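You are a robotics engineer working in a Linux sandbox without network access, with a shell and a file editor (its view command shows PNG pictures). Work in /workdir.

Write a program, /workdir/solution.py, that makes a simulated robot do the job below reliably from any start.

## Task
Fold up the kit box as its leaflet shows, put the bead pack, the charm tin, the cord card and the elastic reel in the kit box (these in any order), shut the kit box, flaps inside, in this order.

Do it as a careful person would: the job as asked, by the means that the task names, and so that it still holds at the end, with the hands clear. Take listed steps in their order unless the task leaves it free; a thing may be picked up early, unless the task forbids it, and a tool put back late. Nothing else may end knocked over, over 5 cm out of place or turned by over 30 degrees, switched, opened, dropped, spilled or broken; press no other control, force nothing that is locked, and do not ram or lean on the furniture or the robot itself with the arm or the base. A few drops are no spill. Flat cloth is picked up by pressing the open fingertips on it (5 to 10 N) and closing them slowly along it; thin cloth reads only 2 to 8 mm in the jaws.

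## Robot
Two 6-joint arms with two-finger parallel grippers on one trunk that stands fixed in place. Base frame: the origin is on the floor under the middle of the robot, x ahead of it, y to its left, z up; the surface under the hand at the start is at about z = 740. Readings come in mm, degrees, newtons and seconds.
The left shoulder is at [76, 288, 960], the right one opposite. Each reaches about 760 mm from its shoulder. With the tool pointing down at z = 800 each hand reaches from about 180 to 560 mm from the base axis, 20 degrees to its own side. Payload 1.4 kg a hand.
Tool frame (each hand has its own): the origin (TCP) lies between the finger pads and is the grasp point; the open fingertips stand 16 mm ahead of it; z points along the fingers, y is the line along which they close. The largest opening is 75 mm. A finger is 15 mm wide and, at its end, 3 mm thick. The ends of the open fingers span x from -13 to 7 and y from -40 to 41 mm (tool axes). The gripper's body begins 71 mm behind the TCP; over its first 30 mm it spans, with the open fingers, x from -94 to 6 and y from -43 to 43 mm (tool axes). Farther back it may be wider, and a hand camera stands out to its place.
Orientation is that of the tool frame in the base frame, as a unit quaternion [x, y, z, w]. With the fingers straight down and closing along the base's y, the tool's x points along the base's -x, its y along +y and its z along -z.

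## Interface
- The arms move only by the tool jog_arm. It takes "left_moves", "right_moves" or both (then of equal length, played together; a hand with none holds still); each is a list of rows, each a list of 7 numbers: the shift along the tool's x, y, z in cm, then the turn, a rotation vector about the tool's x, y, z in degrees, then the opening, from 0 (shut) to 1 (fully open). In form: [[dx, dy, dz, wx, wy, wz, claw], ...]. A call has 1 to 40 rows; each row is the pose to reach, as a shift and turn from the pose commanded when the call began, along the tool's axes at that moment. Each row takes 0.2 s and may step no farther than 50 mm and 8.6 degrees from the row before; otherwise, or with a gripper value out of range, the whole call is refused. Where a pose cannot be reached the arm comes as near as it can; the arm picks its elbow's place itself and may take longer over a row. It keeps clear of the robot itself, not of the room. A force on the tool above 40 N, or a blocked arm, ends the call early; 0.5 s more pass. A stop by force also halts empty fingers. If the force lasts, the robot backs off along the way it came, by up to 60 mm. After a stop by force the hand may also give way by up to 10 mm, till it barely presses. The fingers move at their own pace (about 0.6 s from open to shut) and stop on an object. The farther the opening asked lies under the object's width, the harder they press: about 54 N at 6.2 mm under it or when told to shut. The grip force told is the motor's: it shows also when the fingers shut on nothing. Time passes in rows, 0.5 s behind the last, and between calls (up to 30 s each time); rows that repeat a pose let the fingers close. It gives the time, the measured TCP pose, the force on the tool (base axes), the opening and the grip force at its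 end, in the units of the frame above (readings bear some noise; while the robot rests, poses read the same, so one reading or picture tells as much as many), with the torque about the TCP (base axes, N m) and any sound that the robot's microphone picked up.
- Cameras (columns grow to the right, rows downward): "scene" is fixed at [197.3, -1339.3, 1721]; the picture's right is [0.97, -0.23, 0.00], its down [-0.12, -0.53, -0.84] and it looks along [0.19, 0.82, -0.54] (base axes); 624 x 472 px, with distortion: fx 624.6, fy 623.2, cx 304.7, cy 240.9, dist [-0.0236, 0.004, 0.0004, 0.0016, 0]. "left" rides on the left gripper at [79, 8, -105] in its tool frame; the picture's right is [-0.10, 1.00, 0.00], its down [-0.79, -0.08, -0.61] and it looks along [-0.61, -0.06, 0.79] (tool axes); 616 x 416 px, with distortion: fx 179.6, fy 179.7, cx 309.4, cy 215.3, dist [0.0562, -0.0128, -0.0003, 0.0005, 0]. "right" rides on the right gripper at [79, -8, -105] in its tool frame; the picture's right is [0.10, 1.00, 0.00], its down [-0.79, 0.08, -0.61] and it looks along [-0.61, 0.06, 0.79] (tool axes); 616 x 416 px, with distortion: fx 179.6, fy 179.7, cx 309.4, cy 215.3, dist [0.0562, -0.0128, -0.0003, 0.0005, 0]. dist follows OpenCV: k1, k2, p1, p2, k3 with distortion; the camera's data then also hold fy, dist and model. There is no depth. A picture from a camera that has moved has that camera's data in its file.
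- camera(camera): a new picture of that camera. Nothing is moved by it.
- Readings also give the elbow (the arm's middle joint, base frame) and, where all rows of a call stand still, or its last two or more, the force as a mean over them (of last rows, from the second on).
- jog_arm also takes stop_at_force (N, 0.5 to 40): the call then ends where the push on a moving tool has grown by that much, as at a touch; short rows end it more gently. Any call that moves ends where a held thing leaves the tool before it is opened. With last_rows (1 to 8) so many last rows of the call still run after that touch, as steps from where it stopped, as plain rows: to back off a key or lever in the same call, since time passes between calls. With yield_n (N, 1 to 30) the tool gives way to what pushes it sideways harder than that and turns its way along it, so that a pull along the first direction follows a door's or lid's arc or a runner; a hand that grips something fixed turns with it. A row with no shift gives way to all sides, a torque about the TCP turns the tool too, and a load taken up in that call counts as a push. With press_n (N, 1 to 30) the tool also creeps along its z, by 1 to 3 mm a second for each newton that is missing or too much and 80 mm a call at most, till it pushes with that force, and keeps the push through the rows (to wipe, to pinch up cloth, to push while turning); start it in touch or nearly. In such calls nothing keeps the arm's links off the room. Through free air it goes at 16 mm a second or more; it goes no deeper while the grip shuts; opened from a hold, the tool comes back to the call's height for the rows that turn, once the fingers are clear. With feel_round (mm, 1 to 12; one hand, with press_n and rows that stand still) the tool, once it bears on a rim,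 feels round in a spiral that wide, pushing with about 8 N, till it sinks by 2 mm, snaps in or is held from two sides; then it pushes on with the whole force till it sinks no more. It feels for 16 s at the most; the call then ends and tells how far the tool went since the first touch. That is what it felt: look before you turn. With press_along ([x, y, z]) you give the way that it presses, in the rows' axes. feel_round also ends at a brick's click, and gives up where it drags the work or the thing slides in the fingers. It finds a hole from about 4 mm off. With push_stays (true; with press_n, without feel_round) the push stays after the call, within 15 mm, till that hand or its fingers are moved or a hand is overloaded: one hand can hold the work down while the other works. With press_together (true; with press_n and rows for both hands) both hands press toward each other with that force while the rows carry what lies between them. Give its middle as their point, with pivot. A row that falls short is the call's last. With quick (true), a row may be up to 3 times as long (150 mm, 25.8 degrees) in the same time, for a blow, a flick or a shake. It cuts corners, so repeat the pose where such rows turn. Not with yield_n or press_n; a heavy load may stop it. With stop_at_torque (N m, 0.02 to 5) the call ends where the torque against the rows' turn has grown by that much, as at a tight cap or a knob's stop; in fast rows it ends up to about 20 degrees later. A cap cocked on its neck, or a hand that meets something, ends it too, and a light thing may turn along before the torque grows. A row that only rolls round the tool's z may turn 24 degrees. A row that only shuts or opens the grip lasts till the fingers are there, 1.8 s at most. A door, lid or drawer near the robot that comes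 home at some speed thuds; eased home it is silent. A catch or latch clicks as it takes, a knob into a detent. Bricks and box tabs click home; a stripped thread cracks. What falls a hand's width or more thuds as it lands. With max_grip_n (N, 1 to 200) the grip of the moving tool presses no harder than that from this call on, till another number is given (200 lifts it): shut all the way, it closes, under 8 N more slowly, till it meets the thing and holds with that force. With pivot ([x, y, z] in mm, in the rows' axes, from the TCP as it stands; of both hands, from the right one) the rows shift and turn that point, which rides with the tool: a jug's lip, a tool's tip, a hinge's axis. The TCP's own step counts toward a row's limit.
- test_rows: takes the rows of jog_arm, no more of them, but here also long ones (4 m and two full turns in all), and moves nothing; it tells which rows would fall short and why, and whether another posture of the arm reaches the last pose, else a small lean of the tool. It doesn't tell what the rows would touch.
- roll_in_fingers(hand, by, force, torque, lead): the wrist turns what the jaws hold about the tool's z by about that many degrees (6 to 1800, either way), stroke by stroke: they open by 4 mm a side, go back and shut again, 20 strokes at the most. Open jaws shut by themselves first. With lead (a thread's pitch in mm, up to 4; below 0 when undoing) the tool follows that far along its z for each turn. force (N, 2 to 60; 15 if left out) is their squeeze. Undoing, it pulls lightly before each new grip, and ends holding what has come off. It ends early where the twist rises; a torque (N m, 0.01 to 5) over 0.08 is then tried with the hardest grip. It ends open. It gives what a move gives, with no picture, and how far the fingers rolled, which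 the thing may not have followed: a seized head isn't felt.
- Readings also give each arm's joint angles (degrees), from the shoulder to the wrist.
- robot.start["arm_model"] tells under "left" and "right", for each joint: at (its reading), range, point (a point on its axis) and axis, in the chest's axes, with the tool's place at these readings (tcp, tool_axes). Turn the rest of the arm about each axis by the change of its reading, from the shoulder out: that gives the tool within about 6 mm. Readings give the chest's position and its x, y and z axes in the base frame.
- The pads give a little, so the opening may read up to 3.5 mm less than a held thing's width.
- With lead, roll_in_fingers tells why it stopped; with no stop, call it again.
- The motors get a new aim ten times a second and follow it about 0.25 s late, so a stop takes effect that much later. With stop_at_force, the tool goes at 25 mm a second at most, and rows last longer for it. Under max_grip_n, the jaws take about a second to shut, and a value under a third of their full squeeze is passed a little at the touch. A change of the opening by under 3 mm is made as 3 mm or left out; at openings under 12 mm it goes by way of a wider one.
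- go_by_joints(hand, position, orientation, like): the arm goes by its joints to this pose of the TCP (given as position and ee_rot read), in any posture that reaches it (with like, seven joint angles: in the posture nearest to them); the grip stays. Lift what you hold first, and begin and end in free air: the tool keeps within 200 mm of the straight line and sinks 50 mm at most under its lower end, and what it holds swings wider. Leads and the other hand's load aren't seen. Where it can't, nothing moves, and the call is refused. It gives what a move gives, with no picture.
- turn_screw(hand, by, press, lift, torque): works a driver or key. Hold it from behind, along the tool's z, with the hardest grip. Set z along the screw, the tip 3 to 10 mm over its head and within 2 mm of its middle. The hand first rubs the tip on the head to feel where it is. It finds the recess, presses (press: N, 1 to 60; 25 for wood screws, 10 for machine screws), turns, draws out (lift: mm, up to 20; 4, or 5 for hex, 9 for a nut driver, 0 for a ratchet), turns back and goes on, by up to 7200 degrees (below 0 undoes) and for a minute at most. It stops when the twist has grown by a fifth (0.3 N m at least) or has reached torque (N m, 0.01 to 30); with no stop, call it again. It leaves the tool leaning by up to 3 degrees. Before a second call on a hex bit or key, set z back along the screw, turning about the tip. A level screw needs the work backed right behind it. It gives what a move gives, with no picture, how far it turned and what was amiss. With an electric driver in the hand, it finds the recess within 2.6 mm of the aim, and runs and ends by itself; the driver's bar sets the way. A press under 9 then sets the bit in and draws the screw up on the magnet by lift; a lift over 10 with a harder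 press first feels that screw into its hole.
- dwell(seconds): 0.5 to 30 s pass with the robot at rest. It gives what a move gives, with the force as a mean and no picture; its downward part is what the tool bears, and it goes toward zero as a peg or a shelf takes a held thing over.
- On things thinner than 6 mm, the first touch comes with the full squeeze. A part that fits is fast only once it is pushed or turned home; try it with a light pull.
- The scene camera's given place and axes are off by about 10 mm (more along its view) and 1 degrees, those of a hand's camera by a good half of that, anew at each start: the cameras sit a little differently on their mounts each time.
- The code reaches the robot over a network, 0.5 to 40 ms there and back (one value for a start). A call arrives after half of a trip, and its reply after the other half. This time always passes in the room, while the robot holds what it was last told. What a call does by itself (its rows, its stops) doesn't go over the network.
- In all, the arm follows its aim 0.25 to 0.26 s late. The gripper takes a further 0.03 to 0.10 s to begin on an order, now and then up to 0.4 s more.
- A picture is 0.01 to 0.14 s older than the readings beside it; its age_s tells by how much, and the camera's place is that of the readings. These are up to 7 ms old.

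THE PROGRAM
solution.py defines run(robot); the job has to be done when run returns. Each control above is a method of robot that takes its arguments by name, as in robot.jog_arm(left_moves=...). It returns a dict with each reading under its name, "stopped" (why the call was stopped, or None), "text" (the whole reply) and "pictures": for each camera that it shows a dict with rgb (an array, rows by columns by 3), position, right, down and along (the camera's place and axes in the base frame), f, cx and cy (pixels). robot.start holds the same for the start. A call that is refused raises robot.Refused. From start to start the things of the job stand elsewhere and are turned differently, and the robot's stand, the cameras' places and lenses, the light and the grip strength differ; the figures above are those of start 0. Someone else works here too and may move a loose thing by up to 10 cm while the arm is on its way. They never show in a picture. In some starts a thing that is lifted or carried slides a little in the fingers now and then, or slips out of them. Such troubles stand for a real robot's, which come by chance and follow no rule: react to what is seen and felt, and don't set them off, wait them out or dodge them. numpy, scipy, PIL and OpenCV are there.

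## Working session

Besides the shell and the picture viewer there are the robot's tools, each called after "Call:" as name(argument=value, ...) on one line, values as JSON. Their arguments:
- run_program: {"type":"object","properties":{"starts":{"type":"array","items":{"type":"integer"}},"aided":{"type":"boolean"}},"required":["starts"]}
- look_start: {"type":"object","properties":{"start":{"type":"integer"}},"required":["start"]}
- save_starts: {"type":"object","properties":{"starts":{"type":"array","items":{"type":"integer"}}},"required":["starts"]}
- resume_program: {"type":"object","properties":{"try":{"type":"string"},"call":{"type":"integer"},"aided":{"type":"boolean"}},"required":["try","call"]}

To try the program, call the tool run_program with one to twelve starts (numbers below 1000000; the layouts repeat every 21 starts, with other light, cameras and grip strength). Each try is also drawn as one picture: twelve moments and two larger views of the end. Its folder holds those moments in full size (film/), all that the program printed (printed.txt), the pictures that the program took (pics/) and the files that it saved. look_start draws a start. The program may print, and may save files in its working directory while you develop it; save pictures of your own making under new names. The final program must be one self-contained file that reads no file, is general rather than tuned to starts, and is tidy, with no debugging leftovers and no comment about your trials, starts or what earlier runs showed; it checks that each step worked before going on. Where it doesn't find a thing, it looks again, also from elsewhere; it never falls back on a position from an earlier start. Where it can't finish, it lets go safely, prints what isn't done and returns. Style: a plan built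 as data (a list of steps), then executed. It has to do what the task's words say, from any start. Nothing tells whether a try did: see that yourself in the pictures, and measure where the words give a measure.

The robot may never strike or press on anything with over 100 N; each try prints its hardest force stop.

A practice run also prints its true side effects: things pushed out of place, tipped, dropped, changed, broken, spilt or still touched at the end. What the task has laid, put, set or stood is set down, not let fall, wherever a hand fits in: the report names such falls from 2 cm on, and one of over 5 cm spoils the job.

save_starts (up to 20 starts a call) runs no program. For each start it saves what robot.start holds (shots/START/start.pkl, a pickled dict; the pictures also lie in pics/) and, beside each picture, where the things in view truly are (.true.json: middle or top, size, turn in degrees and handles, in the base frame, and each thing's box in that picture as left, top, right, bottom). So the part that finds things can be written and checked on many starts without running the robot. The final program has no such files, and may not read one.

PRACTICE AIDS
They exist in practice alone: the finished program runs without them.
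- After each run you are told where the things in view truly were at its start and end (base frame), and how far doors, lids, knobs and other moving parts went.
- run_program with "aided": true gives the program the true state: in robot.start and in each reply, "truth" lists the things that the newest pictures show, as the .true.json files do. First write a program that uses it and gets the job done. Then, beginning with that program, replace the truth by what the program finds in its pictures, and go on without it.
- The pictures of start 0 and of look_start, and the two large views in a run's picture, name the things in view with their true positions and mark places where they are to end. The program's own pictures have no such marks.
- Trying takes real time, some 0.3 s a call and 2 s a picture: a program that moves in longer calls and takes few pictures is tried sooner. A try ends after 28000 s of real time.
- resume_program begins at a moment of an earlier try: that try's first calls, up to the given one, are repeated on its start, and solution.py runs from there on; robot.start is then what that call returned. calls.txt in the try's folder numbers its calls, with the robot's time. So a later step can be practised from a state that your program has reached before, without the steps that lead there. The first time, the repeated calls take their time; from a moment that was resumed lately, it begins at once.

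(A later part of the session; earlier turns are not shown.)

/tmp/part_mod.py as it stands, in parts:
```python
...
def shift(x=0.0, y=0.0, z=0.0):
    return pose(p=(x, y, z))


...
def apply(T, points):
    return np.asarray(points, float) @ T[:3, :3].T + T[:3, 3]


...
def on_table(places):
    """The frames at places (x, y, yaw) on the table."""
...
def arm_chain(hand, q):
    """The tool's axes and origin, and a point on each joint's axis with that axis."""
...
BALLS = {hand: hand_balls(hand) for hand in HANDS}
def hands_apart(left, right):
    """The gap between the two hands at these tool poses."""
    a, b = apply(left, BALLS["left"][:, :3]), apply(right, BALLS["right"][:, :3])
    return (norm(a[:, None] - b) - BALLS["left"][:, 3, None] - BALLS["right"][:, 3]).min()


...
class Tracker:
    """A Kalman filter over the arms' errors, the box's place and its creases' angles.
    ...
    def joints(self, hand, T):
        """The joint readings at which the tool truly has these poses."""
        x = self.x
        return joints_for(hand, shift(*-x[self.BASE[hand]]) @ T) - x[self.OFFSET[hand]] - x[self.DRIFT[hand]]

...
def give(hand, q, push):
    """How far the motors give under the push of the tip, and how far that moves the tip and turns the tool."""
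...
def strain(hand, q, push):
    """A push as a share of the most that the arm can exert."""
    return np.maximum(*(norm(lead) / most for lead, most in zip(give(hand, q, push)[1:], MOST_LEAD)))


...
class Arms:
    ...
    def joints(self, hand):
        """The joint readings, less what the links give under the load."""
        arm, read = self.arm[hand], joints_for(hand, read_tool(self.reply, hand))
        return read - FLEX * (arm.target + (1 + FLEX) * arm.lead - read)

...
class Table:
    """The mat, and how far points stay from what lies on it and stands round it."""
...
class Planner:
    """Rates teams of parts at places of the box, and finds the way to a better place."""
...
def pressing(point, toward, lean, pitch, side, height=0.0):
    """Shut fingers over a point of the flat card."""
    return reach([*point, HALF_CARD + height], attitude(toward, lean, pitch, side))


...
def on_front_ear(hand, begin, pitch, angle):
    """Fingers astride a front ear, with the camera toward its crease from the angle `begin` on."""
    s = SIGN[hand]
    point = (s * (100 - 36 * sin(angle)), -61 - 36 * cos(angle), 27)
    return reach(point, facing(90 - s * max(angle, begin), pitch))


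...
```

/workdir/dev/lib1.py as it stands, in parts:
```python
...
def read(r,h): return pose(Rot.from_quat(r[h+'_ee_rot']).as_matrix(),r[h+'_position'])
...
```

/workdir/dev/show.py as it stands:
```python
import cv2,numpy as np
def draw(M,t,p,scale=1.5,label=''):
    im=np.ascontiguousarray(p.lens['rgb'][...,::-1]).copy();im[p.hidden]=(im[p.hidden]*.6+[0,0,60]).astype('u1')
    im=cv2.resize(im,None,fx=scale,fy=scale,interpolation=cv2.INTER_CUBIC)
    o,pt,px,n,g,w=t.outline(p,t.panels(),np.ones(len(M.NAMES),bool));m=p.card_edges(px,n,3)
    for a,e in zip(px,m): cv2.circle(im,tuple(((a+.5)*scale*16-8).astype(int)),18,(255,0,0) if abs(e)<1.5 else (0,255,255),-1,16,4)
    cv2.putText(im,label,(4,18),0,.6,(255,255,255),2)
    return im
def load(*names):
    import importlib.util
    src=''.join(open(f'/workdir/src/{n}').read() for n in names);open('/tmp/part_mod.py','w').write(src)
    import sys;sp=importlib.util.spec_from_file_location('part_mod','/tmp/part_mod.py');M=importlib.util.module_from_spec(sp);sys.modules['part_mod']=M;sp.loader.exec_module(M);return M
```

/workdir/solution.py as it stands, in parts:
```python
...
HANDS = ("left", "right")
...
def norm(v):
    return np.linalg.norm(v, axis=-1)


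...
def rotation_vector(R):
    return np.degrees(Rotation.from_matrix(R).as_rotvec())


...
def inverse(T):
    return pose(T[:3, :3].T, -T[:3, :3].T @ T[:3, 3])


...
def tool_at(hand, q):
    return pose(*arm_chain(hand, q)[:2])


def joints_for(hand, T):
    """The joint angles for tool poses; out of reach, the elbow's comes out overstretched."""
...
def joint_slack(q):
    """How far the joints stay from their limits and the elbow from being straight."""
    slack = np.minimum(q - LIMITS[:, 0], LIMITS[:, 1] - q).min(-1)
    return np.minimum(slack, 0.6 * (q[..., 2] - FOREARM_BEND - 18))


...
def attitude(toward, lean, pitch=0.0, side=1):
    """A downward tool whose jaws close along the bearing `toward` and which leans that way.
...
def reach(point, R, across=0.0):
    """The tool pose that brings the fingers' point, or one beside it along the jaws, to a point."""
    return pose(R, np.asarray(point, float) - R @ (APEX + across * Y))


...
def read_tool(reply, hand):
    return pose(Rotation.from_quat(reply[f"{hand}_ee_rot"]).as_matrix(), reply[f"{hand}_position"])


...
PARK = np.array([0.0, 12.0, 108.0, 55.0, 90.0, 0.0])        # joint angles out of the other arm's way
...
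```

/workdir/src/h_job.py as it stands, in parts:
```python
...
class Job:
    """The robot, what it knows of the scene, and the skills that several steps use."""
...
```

```bash
cd /workdir && cat dev/wrap.py dev/b.py dev/ov.py dev/lg.sh dev/lf2.sh; ls dev; ls runs | tail -12
```

```text
# ================================================================ development wrapper
import pickle, sys, time, traceback
np.set_printoptions(precision=0, suppress=True, linewidth=200)
LOG = open("log.txt", "w", buffering=1)
SHORT = {"left side": "LS", "right side": "RS", "left front ear": "lfe", "right front ear": "rfe", "left back ear": "lbe",
         "right back ear": "rbe", "front wall": "fw", "wall top": "wt", "inner wall": "iw", "back wall": "bw", "lid": "lid",
         "lid flap": "flap", "flap": "flap", "left lid wing": "lw", "right lid wing": "rw", "left wing": "lw", "right wing": "rw"}


def log(*a):
    print(*a, file=LOG)


def vec(v):
    return ",".join(f"{x:.0f}" for x in np.asarray(v, float) + 0.0).replace("-0,", "0,")


class Spy:
    def __init__(s, robot):
        s.robot, s.start, s.Refused, s.n, s.job = robot, robot.start, robot.Refused, 0, None
        s.things, s.ang, s.shown, s.ref, s.clock = {}, {}, {}, None, 0
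        s.see(robot.start)

    def see(s, r):
        for t in r.get("truth", []):
            s.things[t["name"]] = t
            if "now" in t and t["name"][8:] in SHORT:
                s.ang[SHORT[t["name"][8:]]] = t["now"]

    def truebox(s):
        t = s.things.get("kit box")
        return t and pose(turn(Z, t["yaw"]), t["centre"])

    def __getattr__(s, name):
        def call(**k):
            r = getattr(s.robot, name)(**k)
            s.n += 1
            s.see(r)
            s.clock = r.get("clock", s.clock)
            if name != "camera":
                s.note(name, k, r)
            return r
        return call

    def note(s, name, k, r):
        a = s.job.arms
        st = [f for f in traceback.extract_stack() if f.name not in ("call", "note", "send", "run", "go", "braced", "attempt", "spied", "<lambda>")]
        who = "/".join(f.name[:9] + (str(f.lineno) if f.name == "perform" else "") for f in st[-2:])
        old, a.reply = a.reply, r
        txt = ""
        for h in HANDS:
            if h + "_moves" in k or norm(a.arm[h].push) > 0:
                e = a.tip(h) - tip_of(a.aim(h))
                txt += f" {h[0].upper()}({vec(a.tip(h))})e({vec(e)})" + (f"F({vec(a.push(h))})" if norm(a.arm[h].push) > 0.1 else "") + (f"g{a.gap(h):.0f}" if a.gap(h) > 1 else "") + (f"G{a.squeeze(h):.0f}" if a.gap(h) > 1 and a.squeeze(h) > 1 else "")
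                if norm(np.array(r[h + "_wrist_force"])) > 32: txt += f"W{norm(np.array(r[h + '_wrist_force'])):.0f}"
        d = hands_apart(a.pose("left"), a.pose("right"))
        a.reply = old
        if d < 8:
            txt += f" CLOSE{d:.0f}"
        for n, v in s.ang.items():
            if abs(v - s.shown.get(n, 0)) > 1.5:
                txt += f" {n}={v:.0f}"
                s.shown[n] = v
        B = s.truebox()
        if B is not None and s.ref is not None:
            D = inverse(a.frame) @ s.ref @ B
            dy = bearing(*D[:2, 0])
            if norm(D[:3, 3]) > 2.5 or abs(dy) > 1.5 or s.things["kit box"].get("tilt", 0) > 1:
                txt += f" box({vec(D[:3, 3])};{dy:.0f};t{s.things['kit box'].get('tilt', 0):.0f})"
        extra = [l for l in r["text"].split("\n") if l and not l.startswith(("left_", "right_", "chest", "clock", "left joints", "right joints", "stops so far"))]
        log(f"{s.n} {who.replace('spied_att/', '').replace('perform', 'p')}{txt}", *(["!!", " ".join(extra).replace("out of reach, approached as far as the arm can","OOR")[:260]] if extra else []))


def plain(job, spy, index):
    arms = {k: v for k, v in job.arms.__dict__.items() if k not in ("robot", "tracker", "arm", "reply")}
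    return pickle.dumps(dict(tracker=job.tracker.__dict__, table=job.table.__dict__, arms=arms, arm={h: a.__dict__ for h, a in job.arms.arm.items()},
                             reply={k: v for k, v in job.arms.reply.items() if k not in ("pictures", "arm_model")},
                             job={k: v for k, v in job.__dict__.items() if k not in ("tracker", "arms", "table", "planner")},
                             spy={k: v for k, v in spy.__dict__.items() if k not in ("robot", "start", "Refused", "job")}, index=index))


def restored(spy, state):
    S = pickle.loads(state)
    def make(cls, d):
        o = cls.__new__(cls); o.__dict__.update(d); return o
    job = make(Job, S["job"])
    job.tracker, job.table = make(Tracker, S["tracker"]), make(Table, S["table"])
    job.arms = make(Arms, {**S["arms"], "robot": spy, "tracker": job.tracker, "reply": S["reply"], "arm": {h: make(Arm, d) for h, d in S["arm"].items()}})
    job.planner = Planner(job.tracker, job.table)
    spy.__dict__.update(S["spy"])
    return job, S["index"]


def after(cls, name, then):
    inner = getattr(cls, name)
    def spied(self, *a, **k):
        r = inner(self, *a, **k)
        then(self, r, *a, **k)
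        return r
    setattr(cls, name, spied)


real_run = run


def run(robot):
    spy, states, t0 = Spy(robot), {}, time.time()

    def snap(job, step):
        states[spy.n] = plain(job, spy, PLAN.index(step))
        pickle.dump(states, open("state.pkl", "wb"))

    def looked(job, ok, pictures, *a, **k):
        t, B, txt = job.tracker, spy.truebox(), ""
        if ok and B is not None:
            if spy.ref is not None:
                D = inverse(job.arms.frame) @ spy.ref @ B
                txt = f"off({vec(D[:3, 3])};{bearing(*D[:2, 0]):.1f})"
            spy.ref = job.arms.frame @ inverse(B)
        log(f"   look@{spy.n} {'ok' if ok else 'BAD'} n{len(pictures)} fit{vec(t.last_fit)} place({vec(t.place)}) {txt}")

    def measured(job, angles, *scans):
        log("   measured", " ".join(f"{SHORT[n]}={v:.0f}" + (f"({spy.ang[SHORT[n]]:.0f})" if SHORT[n] in spy.ang else "") for n, v in angles.items() if abs(v) > 3 or abs(spy.ang.get(SHORT[n], 0)) > 3))

    def scanned(t, r, pictures, ranges):
        log("   scanned", " ".join(f"{SHORT[n]}={t.angles[n]:.0f}({spy.ang.get(SHORT[n], -99):.0f})" for n in ranges))

    after(Tracker, "scan", scanned)

    def ready(job, team, steps):
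        log(f"   team@{spy.n}", [(p.hand[0], [a if isinstance(a, str) else np.round(a).astype(int).tolist() for a in p.stroke.args]) for p in team], f"margin {job.planner.choose([team])[1]:.0f}")
        snap(job, steps[0])

    def spotted(job, place, name, *a, **k):
        t = spy.things.get(name)
        log(f"   spot {name}", None if place is None else vec(place), f"true {vec([*apply(spy.ref, t['centre'])[:2], t['yaw'] + bearing(*spy.ref[:2, 0])])}" if t and spy.ref is not None else "")

    after(Job, "take_in", looked); after(Job, "make_ready", ready); after(Job, "spot", spotted)
    after(Planner, "leg", lambda p, r, grips, path: log("   slide", vec(r[1][0]), "->", vec(r[1][-1]), "of", vec(path[-1]), [q.stroke.args for q in r[0]]))
    inner_attempt, inner_init, inner_failed = attempt, Job.__init__, Failed.__init__

    def spied_attempt(job, steps):
        log(f"== {PLAN.index(steps[0])} {steps[0].title} @{spy.n} {spy.clock:.0f}s real {time.time() - t0:.0f}s")
        snap(job, steps[0])
        if PLAN.index(steps[0]) >= STOP:
            raise KeyboardInterrupt
        return inner_attempt(job, steps)

    def init(job, robot):
        spy.job = job
        if STATE:
            other, index = restored(spy, STATE)
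            job.__dict__.update(other.__dict__)
            job.survey = lambda: None
            global SKIP
            SKIP = index
        else:
            inner_init(job, robot)

    def failed(e, *a):
        inner_failed(e, *a)
        log("   FAILED", *a)

    Job.__init__, Failed.__init__ = init, failed
    globals()["attempt"] = lambda job, steps: PLAN.index(steps[0]) < SKIP or (job.__dict__.pop("survey", 0), spied_attempt(job, steps))
    globals()["print"] = lambda *a, file=None, _p=__builtins__["print"] if isinstance(__builtins__, dict) else __builtins__.print: _p(*a, file=file) if file else _p(str(a[0])[:110])
    try:
        real_run(spy)
    except KeyboardInterrupt:
        pass
    except Exception:
        log(traceback.format_exc())
        print(traceback.format_exc()[-400:])
    log(f"== end @{spy.n} {spy.clock:.0f}s real {time.time() - t0:.0f}s", spy.ang)


SKIP = 0
"b.py [stop=N] [tries=N] [from=RUN:START:CALL] [patch=file]: build solution.py with the dev wrapper"
import sys,glob,pickle
o=dict(a.split('=') for a in sys.argv[1:])
src=''.join(open(f).read() for f in sorted(glob.glob('/workdir/src/*.py')))
if 'patch' in o: src+='\n\n'+open('/workdir/dev/'+o['patch']).read()
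st=None
if 'from' in o:
    r,s,c=map(int,o['from'].split(':'));S=pickle.load(open(f'/workdir/runs/{r:03d}_start{s}/state.pkl','rb'));st=S[c]
src+=open('/workdir/dev/wrap.py').read()+f"STOP={o.get('stop',99)}\nSTATE={st!r}\n"+(f"ATTEMPTS={o['tries']}\n" if 'tries' in o else '')
open('/workdir/solution.py','w').write(src)
"ov.py RUN [starts]: one line per start: failures, notes from the robot, final angles"
import sys,re,glob,ast
for d in sorted(glob.glob(f'/workdir/runs/{int(sys.argv[1]):03d}_start*'),key=lambda d:int(d.split('start')[1])):
    if sys.argv[2:] and d.split('start')[1] not in sys.argv[2:]: continue
    out=[];step='s';n=0;slides=0
    for l in open(d+'/log.txt'):
        if m:=re.match(r'== (\d+) ',l): step=m[1]
        elif m:=re.match(r'(\d+) ',l): n=m[1]
        if 'slide' in l[:9]: slides+=1
        if 'FAILED' in l: out.append(f'[{step}@{n} {l.strip()[7:60]}]')
        elif 'BAD' in l: out.append(f'bad{step}@{n}')
        elif '!!' in l and 'heard: click' not in l and 'stopped' not in l.split('!!')[1][:12]: out.append(f'({step}@{n} {l.split("!!")[1].strip()[:60]})')
        elif 'Error' in l: out.append(l.strip()[:100])
        elif l.startswith('== end'):
            a=ast.literal_eval(l[l.index('{'):]);out.append(l[3:l.index('{')]+' '.join(f'{k}{v:.0f}' for k,v in a.items() if abs(v-90)>3.5))
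    print('#'+d.split('start')[1],f'slides{slides}',' '.join(out))
#!/bin/bash
# lg.sh RUN START [from-regex] [to-regex]: compact log
f=$(printf "/workdir/runs/%03d_start%s/log.txt" $1 $2)
sed -n "/${3:-.}/,/${4:-zzzz}/p" $f | sed -E 's/ [LR]\([^)]*\)e\([^)]*\)F\([^)]*,-(24|12|18)\)//; s/-0([,)])/0\1/g' | cut -c1-190
#!/bin/bash
# lf2.sh RUN START [n]: end of each LockFront attempt
f=$(printf "/workdir/runs/%03d_start%s/log.txt" $1 $2)
sed -n '/== 6/,/== 7/p' $f | awk -v n=${3:-3} '/team@/{print} /roll|follow/{b[++k]=$0} /press_hom|FAILED/{for(i=k-n+1;i<=k;i++) if(i>0) print b[i]; k=0; print}' | sed -E 's/ [LR]\([^)]*\)e\([^)]*\)F\([^)]*\)g2G[456].//; s/-0([,)])/0\1/g; s/ p[0-9]+\/press_hom/ h/; s/ roll\/follow/ f/' | cut -c1-130
b.py
ba.py
bak
body.py
body2.py
cal19.pkl
cal19b.pkl
dry.py
e1.py
e10.py
e11.py
e12.py
e13.py
e14.py
e15.py
e16.py
e17.py
e18.py
e19.py
e2.py
e20.py
e21.py
e22.py
e23.py
e24.py
e25.py
e26.py
e27.py
e28.py
e29.py
e3.py
e30.py
e31.py
e32.py
e33.py
e34.py
e35.py
e36.py
e37.py
e38.py
e39.py
e4.py
e5.py
e6.py
e7.py
e8.py
e9.py
ed.py
flat.py
kin.py
last.sh
lay.py
ld.py
lf.sh
lf2.sh
lg.sh
lib0.py
lib1.py
mk.py
model.py
mont.py
ops.py
ov.py
p1.py
p2.py
p3.py
p4.py
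p5.py
p6.py
pic.py
rect.py
rig2.py
rig3.py
show.py
sm.sh
st.py
t.py
t_cal.py
t_col.py
t_lead.py
t_lf.py
t_lf2.py
t_map.py
t_mid.py
t_plan.py
t_sur.py
t_tab.py
t_view.py
tabs.pkl
template.png
top.py
trk19.pkl
wrap.py
x1.py
065_start0
066_start0
067_start0
068_start0
069_start1
069_start14
069_start3
069_start4
069_start5
069_start6
069_start7
069_start9
```

```bash
cd /workdir && python3 dev/ov.py 69; dev/lf2.sh 69 9 4; echo; dev/lf2.sh 69 6 4 | head -40
```

```text
#1 slides0 [2@111 it stands at 8 degrees] [2@131 it stands at 8 degrees] [2@151 it stands at 8 degrees] [2@171 it stands at 8 degrees] [2@171 4 tries did not do it] end @177 234s real 735s wt-0 fw0 iw0 rfe-1 RS83 lfe-1 LS83 bw-0 rbe-1 rw0 lbe-1 lid0 lw0
#3 slides3 bad4@172 [4@172 it stands at 24 degrees] (5@211 left hand OOR: row 3 (row 3: the arm would meet the other ar) [5@213 a pose was out of reach] (5@221 the right forearm leant on something, up to 6 N) (5@224 left hand OOR: row 2 (row 2: the arm would meet the other ar) (5@225 the left forearm leant on something, up to 4 N) [5@226 a pose was out of reach] (5@235 the right forearm leant on something, up to 4 N) (5@238 left hand OOR: row 2 (row 2: the arm would meet the other ar) (5@239 the left forearm leant on something, up to 6 N) [5@240 a pose was out of reach] (5@248 the right forearm leant on something, up to 6 N) (5@251 left hand OOR: row 1 (row 1: the arm would meet the other ar) [5@253 a pose was out of reach] [5@253 4 tries did not do it] end @257 348s real 998s LS82 lfe85 lw0 bw-0 fw0 lid0 wt-0 iw-0 flap0 rw0 RS72 rfe-6
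#4 slides0 bads@12 bads@12 bads@12 bads@12 [s@12 the blank is not to be seen] end @17 22s real 64s lbe0 lw0 bw-0 lid-0 LS0 flap0 rw0 lfe-0 rbe0 fw-0 RS0
#5 slides1 [2@113 stopped in row 3 (right hand): the arm was blocked (h] [2@129 stopped in row 3 (right hand): the arm was blocked (h] [2@145 stopped in row 3 (right hand): the arm was blocked (h] [2@161 stopped in row 3 (right hand): the arm was blocked (h] [2@161 4 tries did not do it] end @165 210s real 637s iw-0 wt0 fw0 rfe-9 lfe-2 RS86 LS84 bw-0 rbe-9 lbe-2 lw0 lid0 rw0
#6 slides2 [6@221 the tabs did not click] [6@269 the tabs did not click] [6@312 the tabs did not click] (6@355 left hand OOR: row 2 (row 2: the arm would meet the other ar) [6@356 a pose was out of reach] [6@356 4 tries did not do it] end @360 509s real 1798s iw37 wt54 fw13 rfe65 lfe86 RS84 LS84 bw-0 rbe80 lid0 lw0 rw1
#7 slides2 [2@115 stopped in row 3 (right hand): the arm was blocked (h] bad2@120 bad2@120 bad2@120 bad2@120 bad2@120 [2@143 stopped in row 3 (right hand): the arm was blocked (h] [2@159 stopped in row 3 (right hand): the arm was blocked (h] [2@175 stopped in row 3 (right hand): the arm was blocked (h] [2@175 4 tries did not do it] end @179 233s real 683s iw0 wt0 fw0 rfe-1 lfe-1 RS83 LS83 bw-0 rbe-1 lbe-1 lw0 lid0 rw0
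#9 slides4 [6@229 the tabs did not click] [14@482 it is not between the fingers] end @556 806s real 2567s wt86 iw94 lid96 flap84 rw98
#14 slides1 [0@17 stopped in row 20 (right hand): the force on the tool] [0@21 stopped in row 3 (right hand): the force on the tool ] [0@25 stopped in row 3 (right hand): the force on the tool ] [0@29 stopped in row 2 (right hand): the force on the tool ] [0@29 4 tries did not do it] [0@33 stopped in row 2 (right hand): the force on the tool ] end @33 49s real 115s LS0 lbe0 lfe-0 lw0 bw-0 fw-0 wt-0 iw0 lid-0 flap0 rw0 rbe0 rfe-0 RS0
   team@188 [('r', [-1, 10, 25]), ('l', ['left', 90, 15, 42])] margin 11
212 f R(11,-48,38)e(1,-2,-3)F(0,0,-7)g44 lfe=96 wt=92 rfe=96 RS=90
213 f R(10,-53,31)e(1,-6,0)F(0,-2,-7)g40 lfe=92 wt=98 iw=29 rfe=92
214 f R(7,-59,15)e(-1,-10,-9)F(0,-5,-8)g35G2 iw=58 rfe=91
215 f R(6,-57,14)e(-2,-2,0)F(0,-7,-3)g24G13 lfe=90 fw=88 wt=97 iw=62 box(1,-3,-1;-0;t0)
216 h R(6,-54,14)e(-4,1,-1)F(0,0,-2)g23G12 box(1,-2,-1;-0;t0)
217 h R(8,-56,14)e(-2,5,-1)F(0,0,-2)g23G10 box(1,-2,-1;-0;t0)
218 h R(7,-53,13)e(-3,8,9)F(0,0,-21)g24G14 box(1,-2,-1;-0;t0)
219 h R(9,-59,13)e(-1,2,9)F(0,0,-12)g8G50 wt=71 iw=109 RS=88 box(1,-2,-1;-0;t0)
220 h R(12,-62,9)e(2,-1,3)g30 box(1,-2,-1;-0;t0)
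221 h R(13,-64,62)e(3,-3,0)g30
222 h R(12,-63,64)e(2,-3,4) iw=108
223 h R(13,-62,51)e(3,-2,1)
224 h R(13,-61,51)e(3,-1,5)F(0,0,-2)
225 h R(13,-60,52)e(3,0,6)F(0,0,-6)
226 h R(13,-59,53)e(3,1,7)F(0,0,-12)
227 h R(12,-60,54)e(2,0,8)F(0,0,-18)
   FAILED the tabs did not click
   team@236 [('r', [-1, 10, 25]), ('l', ['left', 90, 15, 42])] margin 11
267 p1763/roll R(3,-52,34)e(-7,-6,-6)g42 fw=77 wt=59 iw=65
268 f R(2,-50,32)e(-7,-4,-1)F(0,-1,-6)g42 fw=80 wt=52 iw=79
269 f R(-2,-66,6)e(-10,-18,-20)F(0,-4,-7)g37G2 fw=89 wt=75 iw=95
270 f R(-3,-62,5)e(-10,-6,-9)F(0,-5,-3)g22G2 box(1,-3,-1;0;t0)
271 h R(-1,-53,6)e(-11,2,-9)F(0,0,-2)g22G2 iw=89
272 h R(1,-60,5)e(-9,1,-10)F(0,0,-2)g9G7 wt=71 iw=109 RS=88
273 h R(0,-57,8)e(-10,4,4)F(0,0,-21)g9G7 wt=78 iw=103
274 h R(2,-57,8)e(-8,4,4)F(0,0,-12)g8G50
275 h R(9,-64,7)e(-1,-3,1)g30
276 h R(11,-63,60)e(1,-2,-2)g30
277 h R(12,-61,61)e(2,-1,1)
278 h R(11,-61,50)e(1,-1,0)
279 h R(11,-62,48)e(1,-2,2)F(0,0,-2)
280 h R(11,-61,49)e(1,-1,3)F(0,0,-6) iw=100
281 h R(11,-60,50)e(1,0,4)F(0,0,-12) wt=81 iw=98 !! heard: click, click

   team@181 [('r', [1, 35, 12]), ('l', ['right', 90, 28, 42])] margin 6
204 f R(38,-47,38)e(2,-1,6)F(0,-3,-5)g40 iw=17
205 f R(39,-50,32)e(2,-3,1)F(0,-4,-7)g40G2 iw=36 wt=88
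206 f R(39,-60,16)e(2,-12,-9)F(0,-6,-7)g36G2 iw=64 wt=95 fw=88
207 f R(41,-56,16)e(3,0,1)F(0,-7,-1)g23G3
208 h R(37,-51,16)e(2,4,1)F(0,0,-2)g22G2
209 h R(37,-52,16)e(2,9,1)F(0,0,-2)g21G9
210 h R(37,-50,17)e(2,11,13)F(0,0,-21)g22G14
211 h R(39,-50,16)e(4,11,12)F(0,0,-12)g20G50 iw=72 wt=89
212 h R(37,-49,6)e(2,12,0)g30 iw=61
213 h R(34,-63,61)e(-1,-2,-1)g30 iw=40 wt=61 fw=59 lfe=86 LS=84
214 h R(33,-62,63)e(-2,-2,3) iw=38 wt=56 fw=50 rfe=87
215 h R(35,-58,55)e(0,2,5) iw=43 wt=66
216 h R(34,-57,49)e(-1,3,3)F(0,0,-2) iw=48 wt=73 fw=48 lfe=88 LS=89
217 h R(35,-56,49)e(0,4,3)F(0,0,-6)
218 h R(35,-55,50)e(0,5,4)F(0,0,-12)
219 h R(35,-54,52)e(0,6,6)F(0,0,-18)
   FAILED the tabs did not click
   team@228 [('r', [-1, 10, 38]), ('l', ['right', 90, 28, 30])] margin 10
249 f R(14,-63,46)e(1,-16,0)F(0,0,-3)g45 wt=75 fw=44 lfe=81 box(0,-2,-1;0;t0)
250 f R(13,-78,29)e(2,-32,-13)F(0,0,-4)g42G1 iw=41 wt=80 fw=17 lfe=78 box(0,-3,-1;0;t0)
251 f R(12,-92,9)e(4,-44,-16)F(0,-2,-6)g35 iw=38 wt=59 fw=3 box(0,-3,-1;-1;t0)
252 f R(12,-98,8)e(4,-43,-5)F(0,-4,-5)g22G2 wt=64 fw=-0
253 h R(12,-94,9)e(2,-39,-6)F(0,0,-2)g22G2 fw=2
254 h R(11,-103,8)e(1,-42,-7)F(0,0,-2)g3G13 iw=34 wt=68 fw=-0 box(0,2,-1;-1;t0)
255 h R(11,-100,12)e(1,-39,8)F(0,0,-21)g3G14 iw=38 wt=64 box(0,2,-1;-1;t0)
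256 h R(11,-101,11)e(1,-40,7)F(0,0,-12)g3G58
257 h R(12,-86,14)e(2,-25,8)g30G3 wt=57 fw=10 box(0,4,-1;-1;t0)
258 h R(15,-63,61)e(5,-2,-1)g30 fw=29 box(0,4,-1;-1;t0)
259 h R(15,-75,61)e(5,-15,1)g2G58 iw=36 wt=61 fw=25 box(0,4,-1;-1;t0)
260 h R(14,-78,53)e(4,-18,3)g2G58 iw=40 wt=67 fw=14 box(0,4,-1;-1;t0)
261 h R(14,-80,43)e(4,-20,-3)F(0,0,-2)g2G58 iw=46 wt=74 fw=2 box(0,4,-1;-1;t0)
262 h R(13,-79,43)e(3,-19,-3)F(0,0,-6)g2G58 iw=48 fw=-0 box(0,4,-1;-1;t0)
263 h R(3,-77,6)e(-7,-17,-40)F(0,0,-12) iw=36 wt=53 lfe=84 box(1,3,-1;-1;t0) !! stopped in row 3 (right hand): the held thing left
264 press_hom/get_in_st R(3,-77,6)e(-7,-17,-40)F(0,0,-12) box(1,3,0;-1;t0)
265 press_hom/get_in_st R(3,-77,6)e(-7,-17,-40)F(0,0,-12) box(1,3,0;-1;t0)
266 h R(1,-78,5)e(-9,-18,-41)F(0,0,-12) box(1,3,-1;-1;t0)
267 h R(1,-77,6)e(-9,-17,-40)F(0,0,-18) box(1,3,-1;-1;t0)
   FAILED the tabs did not click
   team@276 [('r', [1, 35, 12]), ('l', ['right', 90, 28, 42])] margin 6
```

```bash
cd /workdir && for d in runs/06[0-5]_*; do echo $d $(grep -c press_hom $d/log.txt); done; dev/lf2.sh 62 0 3 2>/dev/null| head -30
```

```text
runs/060_start0 15
runs/061_start0 15
runs/062_start0 13
runs/063_start0 15
runs/064_start0 3
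runs/065_start0 10
   team@183 [('r', [-1, 10, 25]), ('l', ['left', 90, 15, 42])] margin 11
216 p1711/roll R(8,-50,36)e(-2,-4,-4)g43 fw=80 wt=59 iw=57 RS=86
217 f R(7,-55,20)e(-2,-9,-13)F(0,-1,-6)g40 fw=86 wt=71 iw=73 RS=89
218 f R(6,-63,13)e(-1,-11,-6)F(0,-4,-4)g28G1 fw=88 wt=81 iw=86
219 h R(5,-58,10)e(-5,-2,-8)F(0,0,-4)g20G1 iw=84 box(-2,-2,-1;-0;t0)
220 h R(6,-60,10)e(-4,-2,-8)F(0,0,-6)g13G6 wt=71 iw=102 box(-2,-2,-1;-0;t0)
221 h R(5,-60,9)e(-5,0,-9)F(0,0,-8)g12 iw=106 box(-2,-3,0;1;t0) !! stopped in row 3 (right hand): the held thing left the tool; th
222 press_hom/get_in_st R(5,-60,9)e(-5,0,-9)F(0,0,-8)g12 box(-2,-3,0;1;t0)
223 press_hom/get_in_st R(4,-60,9)e(-6,0,-9)F(0,0,-8)g12 box(-2,-3,0;1;t0)
224 h R(3,-64,4)e(-7,-4,-14)F(0,0,-8)g13 box(-3,-2,-1;-0;t0)
225 h R(4,-63,5)e(-6,-1,-13)F(0,0,-10)g9G54 wt=73 box(-3,-2,-1;-0;t0)
226 h R(10,-66,11)e(0,-5,-7)g29 box(-3,-2,-1;-0;t0)
227 h R(10,-64,60)e(0,-3,-2)g29 box(-3,-2,-1;-0;t0)
228 h R(12,-60,63)e(2,0,3) box(-3,-2,-1;-0;t0)
229 h R(11,-63,49)e(1,-3,-1) box(-3,-2,-1;-0;t0)
230 h R(11,-62,48)e(1,-2,2)F(0,0,-2) iw=105 box(-3,-2,-1;-0;t0)
231 h R(11,-62,48)e(1,-2,2)F(0,0,-6) wt=81 iw=98 box(-3,-2,-1;-0;t0) !! heard: click, click
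```

```bash
cd /workdir && f() { sed -n "/^$3 /,/^$4 /p" runs/$1_start$2/log.txt | sed -E 's/ [LR]\([^)]*\)e\([^)]*\)F\([^)]*\)g2G[456].//; s/-0([,)])/0\1/g; s/ p[0-9]+\/press_hom/ h/; s/ roll\/follow/ f/' | cut -c1-150; }; f 069 9 200 212; echo; f 069 9 228 268; echo; f 062 0 205 217; echo; dev/lf2.sh 65 0 6 | head -24
```

```text
200 f R(8,-134,25)e(1,4,3)F(0,1,2) fw=16 wt=8 box(1,1,3;1;t2)
201 f R(7,-129,42)e(-1,0,-3)F(0,1,2) fw=28 box(1,0,3;1;t2)
202 f R(7,-117,59)e(0,0,-1)F(0,1,2) fw=42 box(1,0,3;1;t2)
203 f R(8,-107,67)e(0,4,5)F(0,2,2)g24 lfe=89 fw=60 box(1,0,3;1;t2)
204 f R(12,-95,71)e(2,1,3)F(0,2,1)g41 fw=74 box(1,1,2;1;t1)
205 f R(14,-82,71)e(3,1,1)F(0,2,0)g45 LS=90 fw=85 rfe=88
206 f R(15,-71,72)e(3,3,2)F(0,3,-1)g45 fw=91 wt=9 iw=8 rfe=91
207 f R(14,-67,68)e(1,-1,2)F(0,3,-2)g48 lfe=98 wt=17 iw=12 rfe=93
208 f R(14,-59,63)e(0,2,1)F(0,4,-3)g48 lfe=105 wt=30 rfe=95
209 f R(13,-54,57)e(1,2,0)F(0,2,-4)g51 lfe=107 wt=47 rfe=99
210 f R(12,-49,51)e(0,1,1)F(0,1,-5)g47 wt=62 RS=83
211 f R(11,-49,49)e(1,-2,5)F(0,0,-5)g44 lfe=104 wt=68 iw=15 RS=85
212 f R(11,-48,38)e(1,-2,-3)F(0,0,-7)g44 lfe=96 wt=92 rfe=96 RS=90

228 p1765/ease L(-96,14,16)e(0,-1,0)g2G50 R(16,-61,54)e(3,-1,0)
229 p1766 L(-96,13,18)e(0,-2,2)g24
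   FAILED the tabs did not click
230 let_go L(-99,13,17)e(-3,0,-1)g64 R(20,-60,58)e(3,1,3)
231 let_go/rise L(-100,12,102)e(-1,-1,0)g64 R(22,-61,99)e(2,-1,-3)
232 let_go/get_in_st
233 let_go/get_in_st
234 measure/rise R(22,-61,103)e(1,-1,1)
   look@236 ok n2 fit98,108 place(446,90,-4) off(0,1,0;-0.7)
   scanned fw=90(90) wt=60(70) iw=98(106)
   team@236 [('r', [-1, 10, 25]), ('l', ['left', 90, 15, 42])] margin 11
237 approach/rise L(-103,15,104)e(-2,0,0)g64 R(17,-62,101)e(0,-2,-3)
238 approach/travel L(-97,14,105)e(0,-1,1)g48 R(9,-138,105)e(1,-1,1)
   look@240 ok n2 fit49,138 place(446,89,-4) off(0,1,0;0.5)
241 p1759/pinch L(-100,14,19)e(-4,-1,0)g48
242 pinch/grip L(-100,15,18)e(-3,0,-1)g2G50 iw=106
243 p1760/get_under L(-101,20,40)e(-5,3,-3)g2G50 R(7,-174,45)e(0,-1,-3) box(-4,3,21;1;t5)
244 p1760/get_under R(7,-169,7)e(0,0,-1) box(-4,3,20;1;t5)
245 p1760/get_under R(6,-140,7)e(-1,0,-1) box(-4,3,20;1;t5)
246 p1760/get_under R(5,-130,16)e(-2,11,8)F(0,2,2) box(-3,-3,0;1;t1)
247 p1761 R(5,-130,16)e(-2,11,8)F(0,2,2) box(-3,-3,0;0;t0)
248 f R(7,-128,35)e(-1,10,13)F(0,1,2)
249 f R(10,-120,59)e(2,0,4)F(0,-1,1)
250 f R(7,-111,63)e(-1,1,1)F(0,0,1)g22
251 f R(8,-99,68)e(-1,1,1)F(0,0,1)g36 iw=105
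252 f R(10,-84,71)e(-1,1,1)F(0,0,0)g44
253 f R(12,-70,76)e(0,7,5)F(0,1,0)g47
254 f R(6,-58,65)e(-7,8,-2)F(0,2,-2)g47
255 f R(2,-60,43)e(-11,-4,-14)F(0,1,-3)g50
256 f R(2,-56,39)e(-9,-10,-3)F(0,0,-3)g43 fw=68 wt=57 iw=65 rfe=94 RS=91
257 f R(2,-54,39)e(-7,-7,6)F(0,0,-4)g40 fw=73 wt=52 iw=72 rfe=97 RS=92
258 f R(2,-53,40)e(-7,-6,9)F(0,-1,-6)g40
259 f R(2,-53,40)e(-7,-6,9)F(0,0,-7)g40
260 f R(2,-51,39)e(-7,-5,8)F(0,0,-8)g40 fw=75 wt=49 iw=76
261 f R(2,-51,39)e(-7,-4,8)F(0,0,-10)g40
262 f R(2,-51,39)e(-7,-4,8)F(0,0,-11)g40 fw=77 wt=48 iw=78
263 f R(2,-51,39)e(-6,-4,8)F(0,-1,-12)g40 wt=46 iw=80
264 f R(3,-51,39)e(-6,-4,8)F(0,-1,-13)g40 fw=79 wt=44 iw=82
265 f R(3,-51,37)e(-6,-4,7)F(0,-1,-13)g40
266 p1763/roll R(-4,-57,16)e(-14,0,-20)F(0,0,-5)g17 fw=89 wt=70 iw=97 rfe=90 RS=90
267 p1763/roll R(3,-52,34)e(-7,-6,-6)g42 fw=77 wt=59 iw=65
268 f R(2,-50,32)e(-7,-4,-1)F(0,-1,-6)g42 fw=80 wt=52 iw=79

205 f R(13,-47,47)e(3,1,1)F(0,0,-6)g44 rfe=114 wt=68 RS=82
206 f R(13,-47,40)e(3,-1,0)F(0,-1,-6)g44 wt=84 RS=91 lfe=99
207 f R(14,-47,41)e(5,-1,8)F(0,-3,-7)g41 wt=86 lfe=93
208 f R(15,-48,42)e(6,-1,9)F(0,-3,-9)g41
209 f R(15,-48,42)e(6,-2,9)F(0,-3,-10)g41
210 f R(15,-48,42)e(6,-2,8)F(0,-3,-12)g41
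211 f R(14,-49,41)e(5,-3,8)F(0,-3,-12)g41
212 p1711/roll R(12,-57,36)e(2,0,0)F(0,0,-5)g16G5 rfe=90 fw=88 wt=70 iw=83 RS=87 lfe=90 !! stopped in row 5 (right hand): the held thing left the tool
213 roll/get_in_st R(12,-57,36)e(2,0,0)F(0,0,-5)g16G5
214 roll/get_in_st R(13,-57,36)e(3,0,0)F(0,0,-5)g16G5
215 p1711/roll R(12,-57,35)e(2,0,-1)F(0,0,-5)g16G5
216 p1711/roll R(8,-50,36)e(-2,-4,-4)g43 fw=80 wt=59 iw=57 RS=86
217 f R(7,-55,20)e(-2,-9,-13)F(0,-1,-6)g40 fw=86 wt=71 iw=73 RS=89

   team@183 [('r', [-1, 10, 25]), ('l', ['left', 90, 15, 42])] margin 11
210 f R(14,-50,42)e(4,-3,9)F(0,-3,-12)g41 box(-3,-1,-1;0;t0)
211 f R(14,-49,42)e(5,-3,9)F(0,-2,-12)g41 box(-2,-1,-1;0;t0)
212 p1714/roll R(9,-58,27)e(-1,-1,-9)F(0,0,-5)g16G6 rfe=90 wt=90 iw=70 RS=89 lfe=90 box(-3,-1,-1;0;t0)
213 p1714/roll R(10,-50,37)e(0,-4,-3)g43 fw=81 wt=66 iw=46 RS=86 box(-3,-1,-1;0;t0)
214 f R(10,-53,27)e(1,-7,-6)F(0,-1,-6)g40 fw=85 wt=75 iw=57 RS=88 box(-3,-1,-1;0;t0)
215 f R(10,-62,16)e(2,-13,-6)F(0,-4,-5)g33G1 fw=89 wt=92 iw=68
216 h R(7,-56,14)e(-3,-1,-1)F(0,0,-2)g22G2 iw=67 box(-3,-2,-1;-0;t0)
217 h R(8,-58,14)e(-2,3,-1)F(0,0,-2)g20G9 wt=88 iw=74 box(-3,-2,-1;-0;t0)
218 h R(11,-57,7)e(1,4,3)F(0,0,-21)g21G8 wt=86 iw=77 box(-3,-2,-1;-0;t0)
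219 h R(9,-60,7)e(-1,1,3)F(0,0,-12)g9G48 wt=71 iw=109 box(-3,-2,-1;-0;t0)
220 h R(11,-64,7)e(1,-3,1)g29 wt=75 iw=104 box(-3,-2,-1;-0;t0)
221 h R(12,-64,65)e(2,-3,3)g29 box(-3,-2,-1;-0;t0)
222 h R(14,-61,64)e(4,-1,4) box(-3,-2,-1;-0;t0)
223 h R(13,-64,50)e(3,-4,0) box(-3,-2,-1;-0;t0)
224 h R(13,-63,47)e(3,-3,1)F(0,0,-2) wt=77 iw=102 box(-3,-2,-1;-0;t0)
225 h R(15,-64,49)e(5,-4,3)F(0,0,-6) wt=81 iw=98 box(-3,-2,-1;-0;t0) !! heard: click, click
```

```bash
cd /workdir && dev/lg.sh 69 3 "== 5" "FAILED" | cut -c1-260; sed -n '/^108 /,/FAILED/p' runs/069_start5/log.txt | cut -c1-330 | head; grep "team@" runs/069_start[57]/log.txt | sed -n '3p;9p;10p'; cat dev/t_plan.py | head -60; cat dev/st.py
```

```text
== 5 fold in the right front ear @197 290s real 864s
   slide 371,134,-89 -> 431,104,-134 of 431,104,-134 [('left', 270, 10, 10)]
198 approach/rise R(67,65,104)e(1,0,-2)
199 approach/travel L(-97,9,105)e(0,-1,-1)g48 R(429,-11,154)e(0,2,4)
   look@200 ok n1 fit105,126 place(370,134,-90) off(0,1,0;0.6)
201 carry/pinch L(-103,7,19)e(-1,-3,0)g48
202 pinch/grip L(-100,7,18)e(-4,-3,-1)g2G54 LS=90 box(-5,0,0;-1;t0)
203 make_read/carry L(-33,134,20)e(0,-1,-1)g2G54 box(31,61,1;-45;t1)
204 make_read/carry L(-96,11,18)e(0,1,-1)g2G54
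205 make_read/carry L(-96,11,17)e(1,1,-2)g24 LS=82
206 make_read/rise L(-95,9,106)e(1,-2,1)g24
   look@207 ok n1 fit126,148 place(433,104,-134) off(2,0,0;-0.4)
   team@207 [('r', ['right', 10, 10]), ('l', [[-35, 0], 180, 32, 10, 1])] margin 10
208 approach/travel L(-38,-1,106)e(-3,-1,0) R(108,-88,103)e(5,9,-3)g42
   look@210 ok n2 fit97,132 place(433,105,-133) off(0,0,0;-0.9)
211 p1677/hold L(-42,3,56)e(-7,3,45) !! left hand OOR: row 3 (row 3: the arm would meet the other arm; short by 12.0 mm and 0.0 degrees) the left forearm leant on something, up to 6 N
212 halt/get_in_st
213 halt/get_in_st
   FAILED a pose was out of reach
runs/069_start5/log.txt:   team@104 [('l', ['left', 22, 50, 18]), ('r', [[35, 0], 0, 32, 32, -1])] margin 10
runs/069_start7/log.txt:   team@106 [('l', ['left', 10, 25, 18]), ('r', [[35, 0], 0, 32, 32, -1])] margin 7
runs/069_start7/log.txt:   team@135 [('l', ['left', 22, 50, 0]), ('r', [[35, 0], -40, 32, 32, -1])] margin 9
import sys,pickle,time,glob,os;sys.path.insert(0,'dev')
from show import *
M=load(*sorted(os.listdir('src')));np.set_printoptions(precision=0,suppress=True,linewidth=200)
D=pickle.load(open('dev/tabs.pkl','rb'))
def mkjob(s):
    j=M.Job.__new__(M.Job);j.tracker=M.Tracker.__new__(M.Tracker);j.tracker.__dict__=pickle.loads(pickle.dumps(D[s][0]));j.table=M.Table.__new__(M.Table);j.table.__dict__=pickle.loads(pickle.dumps(D[s][1]));j.planner=M.Planner(j.tracker,j.table);return j
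short=lambda st:''.join(w[0] for w in st.title.split()[1:] if w not in('the','up','in','box','and')) or 'shut'
def sim(s,verbose=False):
    j=mkjob(s);t0=time.time();out=[]
    for i,st in enumerate(M.PLAN):
        for _ in range(6):
            team,m=j.planner.choose(st.teams(j))
            if m>=M.ENOUGH: break
            grips=M.side_grips() if j.tracker.angles['left side']>55 else M.flat_grips()
            path=j.planner.route(grips,(k.teams(j) for k in M.PLAN[i:]))
            if len(path)<2: break
            g,path=j.planner.leg(grips,path);j.tracker.expect_place(path[-1]);out.append('>%d,%d,%d'%tuple(path[-1]))
        out.append(f'{short(st)}{m:.0f}' if m>=M.ENOUGH else f'**{short(st)}{m:.0f}**')
        if verbose: print(st.title,[(p.hand[0],p.stroke.args) for p in team])
        j.tracker.expect_angles(st.result)
        if isinstance(st,M.Pack): del j.table.goods[st.name]
    print(s,' '.join(out),'%.0fs'%(time.time()-t0),flush=True)
if __name__=='__main__':
    if len(sys.argv)<2:
        j=mkjob(19)
        for st in M.PLAN: t0=time.time();T=st.teams(j);print(st.title,len(T),[len({t[k] for t in T}) for k in range(len(T[0]))] if T else '','%.1f'%(time.time()-t0))
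        print(len(M.flat_grips()),[M.tip_of(M.tool_at(h,M.PARK)) for h in M.HANDS])
    for s in sys.argv[1:]: sim(int(s.rstrip('v')),'v' in s)
"st.py RUN [starts]: one line per FoldUp stroke"
import sys,re,glob
for d in sorted(glob.glob(f'/workdir/runs/{int(sys.argv[1]):03d}_start*')):
    if sys.argv[2:] and d.split('start')[1] not in sys.argv[2:]: continue
    print('#',d[-8:]); line=''
    for l in open(d+'/log.txt'):
        if '/stroke' in l or 'stroke/' in l:
            F=re.search(r'F\(([^)]*)\)',l); g=re.search(r'\)(g\d+(G\d+)?)',l); a=re.findall(r' (?:LS|RS|lw|rw|flap)=(\d+)',l); b=re.search(r'box\(([^;]*),[^,]*;',l)
            if F and float(F[1].split(',')[2])<-10: line+=f" {g[1] if g else 'g0'}"+(f":{a[0]}" if a else ''); box=b[1] if b else ''; f=F[1]
            if '!!' in l: line+=' !!'+l.split('!!')[1][:60]
        elif 'scanned' in l and line: print('   ',line,f'F({f}) box({box})',l.strip()[8:]); line=''
        elif re.search(r'^==|team@|FAILED|slide|BAD|Error|!!',l): print(line+(' ' if line else '')+re.sub(r'\{.*','',l.strip())[:110]); line=''
```

```bash
cd /workdir && grep -A6 "team@104" runs/069_start5/log.txt | cut -c1-420 | head -3;  sed -n '/team@104/,/FAILED/p' runs/069_start5/log.txt | cut -c1-420 | tail -8; cat > dev/t_arm.py <<'E'
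import sys;sys.path.insert(0,'dev')
from show import *
import os,pickle
M=load(*sorted(os.listdir('src')));np.set_printoptions(precision=0,suppress=True,linewidth=200)
def state(r,s,c):
    S=pickle.loads(pickle.load(open(f'runs/{r:03d}_start{s}/state.pkl','rb'))[c])
    j=M.Job.__new__(M.Job);j.tracker=M.Tracker.__new__(M.Tracker);j.tracker.__dict__=S['tracker'];j.table=M.Table.__new__(M.Table);j.table.__dict__=S['table'];j.planner=M.Planner(j.tracker,j.table);return j
if __name__=='__main__':
    j=state(69,3,207);F=M.on_table(j.tracker.place)
    L=F@M.pressing((-35,0),180,32,10,1,45);R=F@M.shift(z=78)@M.on_front_ear('right',10,10,-5)
    for h,T in (('left',L),('right',R)):
        q=j.tracker.joints(h,T);c=M.arm_chain(h,q)[2];print(h,q,c[1:5],M.apply(T,M.BALLS[h][9,:3]))
    print(M.hands_apart(L,R))
    for s,c,a in ((5,104,(0,32,32,-1)),(7,106,(0,32,32,-1))):
        j=state(69,s,c);F=M.on_table(j.tracker.place);T=F@M.pressing((35,0),*a);q=j.tracker.joints('right',T);print(q,M.give('right',q,-10*M.Z),M.strain('right',q,-12*M.Z))
E
python3 dev/t_arm.py
```

```text
   team@104 [('l', ['left', 22, 50, 18]), ('r', [[35, 0], 0, 32, 32, -1])] margin 10
105 approach/rise L(108,-2,98)e(0,-2,-1)g75
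106 approach/travel L(-124,87,99)e(1,-2,-1) R(37,-1,99)e(2,-1,-1)
106 approach/travel L(-124,87,99)e(1,-2,-1) R(37,-1,99)e(2,-1,-1)
   look@108 ok n2 fit71,76 place(418,271,-98) off(1,-1,0;-0.5)
109 p1656/hold R(35,-2,12)e(0,-2,0)
110 p1656/hold R(37,-2,5)e(2,-2,3)F(0,0,-2)
111 p1656/hold R(29,-1,15)e(-6,-1,14)F(0,0,-10) !! stopped in row 3 (right hand): the arm was blocked (hand on something outside); the commanded pose is now the measured one
112 halt/get_in_st R(30,-1,14)e(-5,-1,12)F(0,0,-10)
113 halt/get_in_st R(31,-1,14)e(-4,-1,13)F(0,0,-10)
   FAILED stopped in row 3 (right hand): the arm was blocked (hand on something outside); the commanded pose is now the measured one
left [ 14.  62.  56.  68.  55. -30.] [[  79.  295.  960.]
 [ 305.  239. 1084.]
 [ 543.  181. 1022.]
 [ 535.  183.  948.]] [438. 245. 881.]
right [ 59.  50.  60.  71.  81. -67.] [[  70. -283.  960.]
 [ 173. -110. 1131.]
 [ 300.  106. 1106.]
 [ 300.  105. 1032.]] [354.  26. 962.]
140.57327322081014
[ 58.  64.  70.   2. 106.  71.] (array([ 0.,  4.,  3., 10., -0., -2.]), array([-36., -57., -97.]), array([-15.,   8.,   1.])) 1.2350753336417992
[ 51.  68.  62.   6. 102.  60.] (array([ 0.,  5.,  3.,  9.,  0., -2.]), array([-42., -53., -98.]), array([-14.,  10.,   1.])) 1.2130441473539202
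```

```bash
cd /workdir && cat > dev/x2.py <<'E'


def run(robot):
    "test_rows: where do the arms meet?"
    import pickle
    rng, out = np.random.default_rng(0), []
    now = {h: read_tool(robot.start, h) for h in HANDS}
    def row(h, T):
        D = inverse(now[h]) @ T
        return [*map(float, D[:3, 3] / 10), *map(float, rotation_vector(D[:3, :3])), 1.0]
    def pts(h, q):
        c = arm_chain(h, q)[2]
        return np.vstack([c[k] + np.linspace(0, 1, 8)[:, None] * (c[k + 1] - c[k]) for k in (1, 2, 3)])
    while len(out) < 500:
        c = np.array([rng.uniform(350, 520), rng.uniform(-20, 280), 0])
        T = {h: reach(c + (*rng.uniform(-130, 130, 2), rng.uniform(745, 860)), attitude(rng.uniform(0, 360), rng.uniform(0, 45), rng.uniform(0, 30), rng.choice([-1, 1]))) for h in HANDS}
        q = {h: joints_for(h, T[h]) for h in HANDS}
        if min(joint_slack(q[h]) for h in HANDS) < 3 or hands_apart(T["left"], T["right"]) < 10: continue
        d = norm(pts("left", q["left"])[:, None] - pts("right", q["right"])).min()
        if not 70 < d < 200: continue
        rows = {h: [row(h, tool_at(h, PARK)), row(h, tool_at(h, (PARK + q[h]) / 2)), row(h, T[h])] for h in HANDS}
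        try: text = robot.test_rows(left_moves=rows["left"], right_moves=rows["right"])["text"]
        except robot.Refused as e: text = "REF " + str(e)
        out.append((q, d, text))
    pickle.dump(out, open("out.pkl", "wb"))
E
cat src/*.py dev/x2.py > solution.py; python3 -c "
import importlib.util,sys
exec(open('solution.py').read()); print('ok')"
```

```text
ok
```

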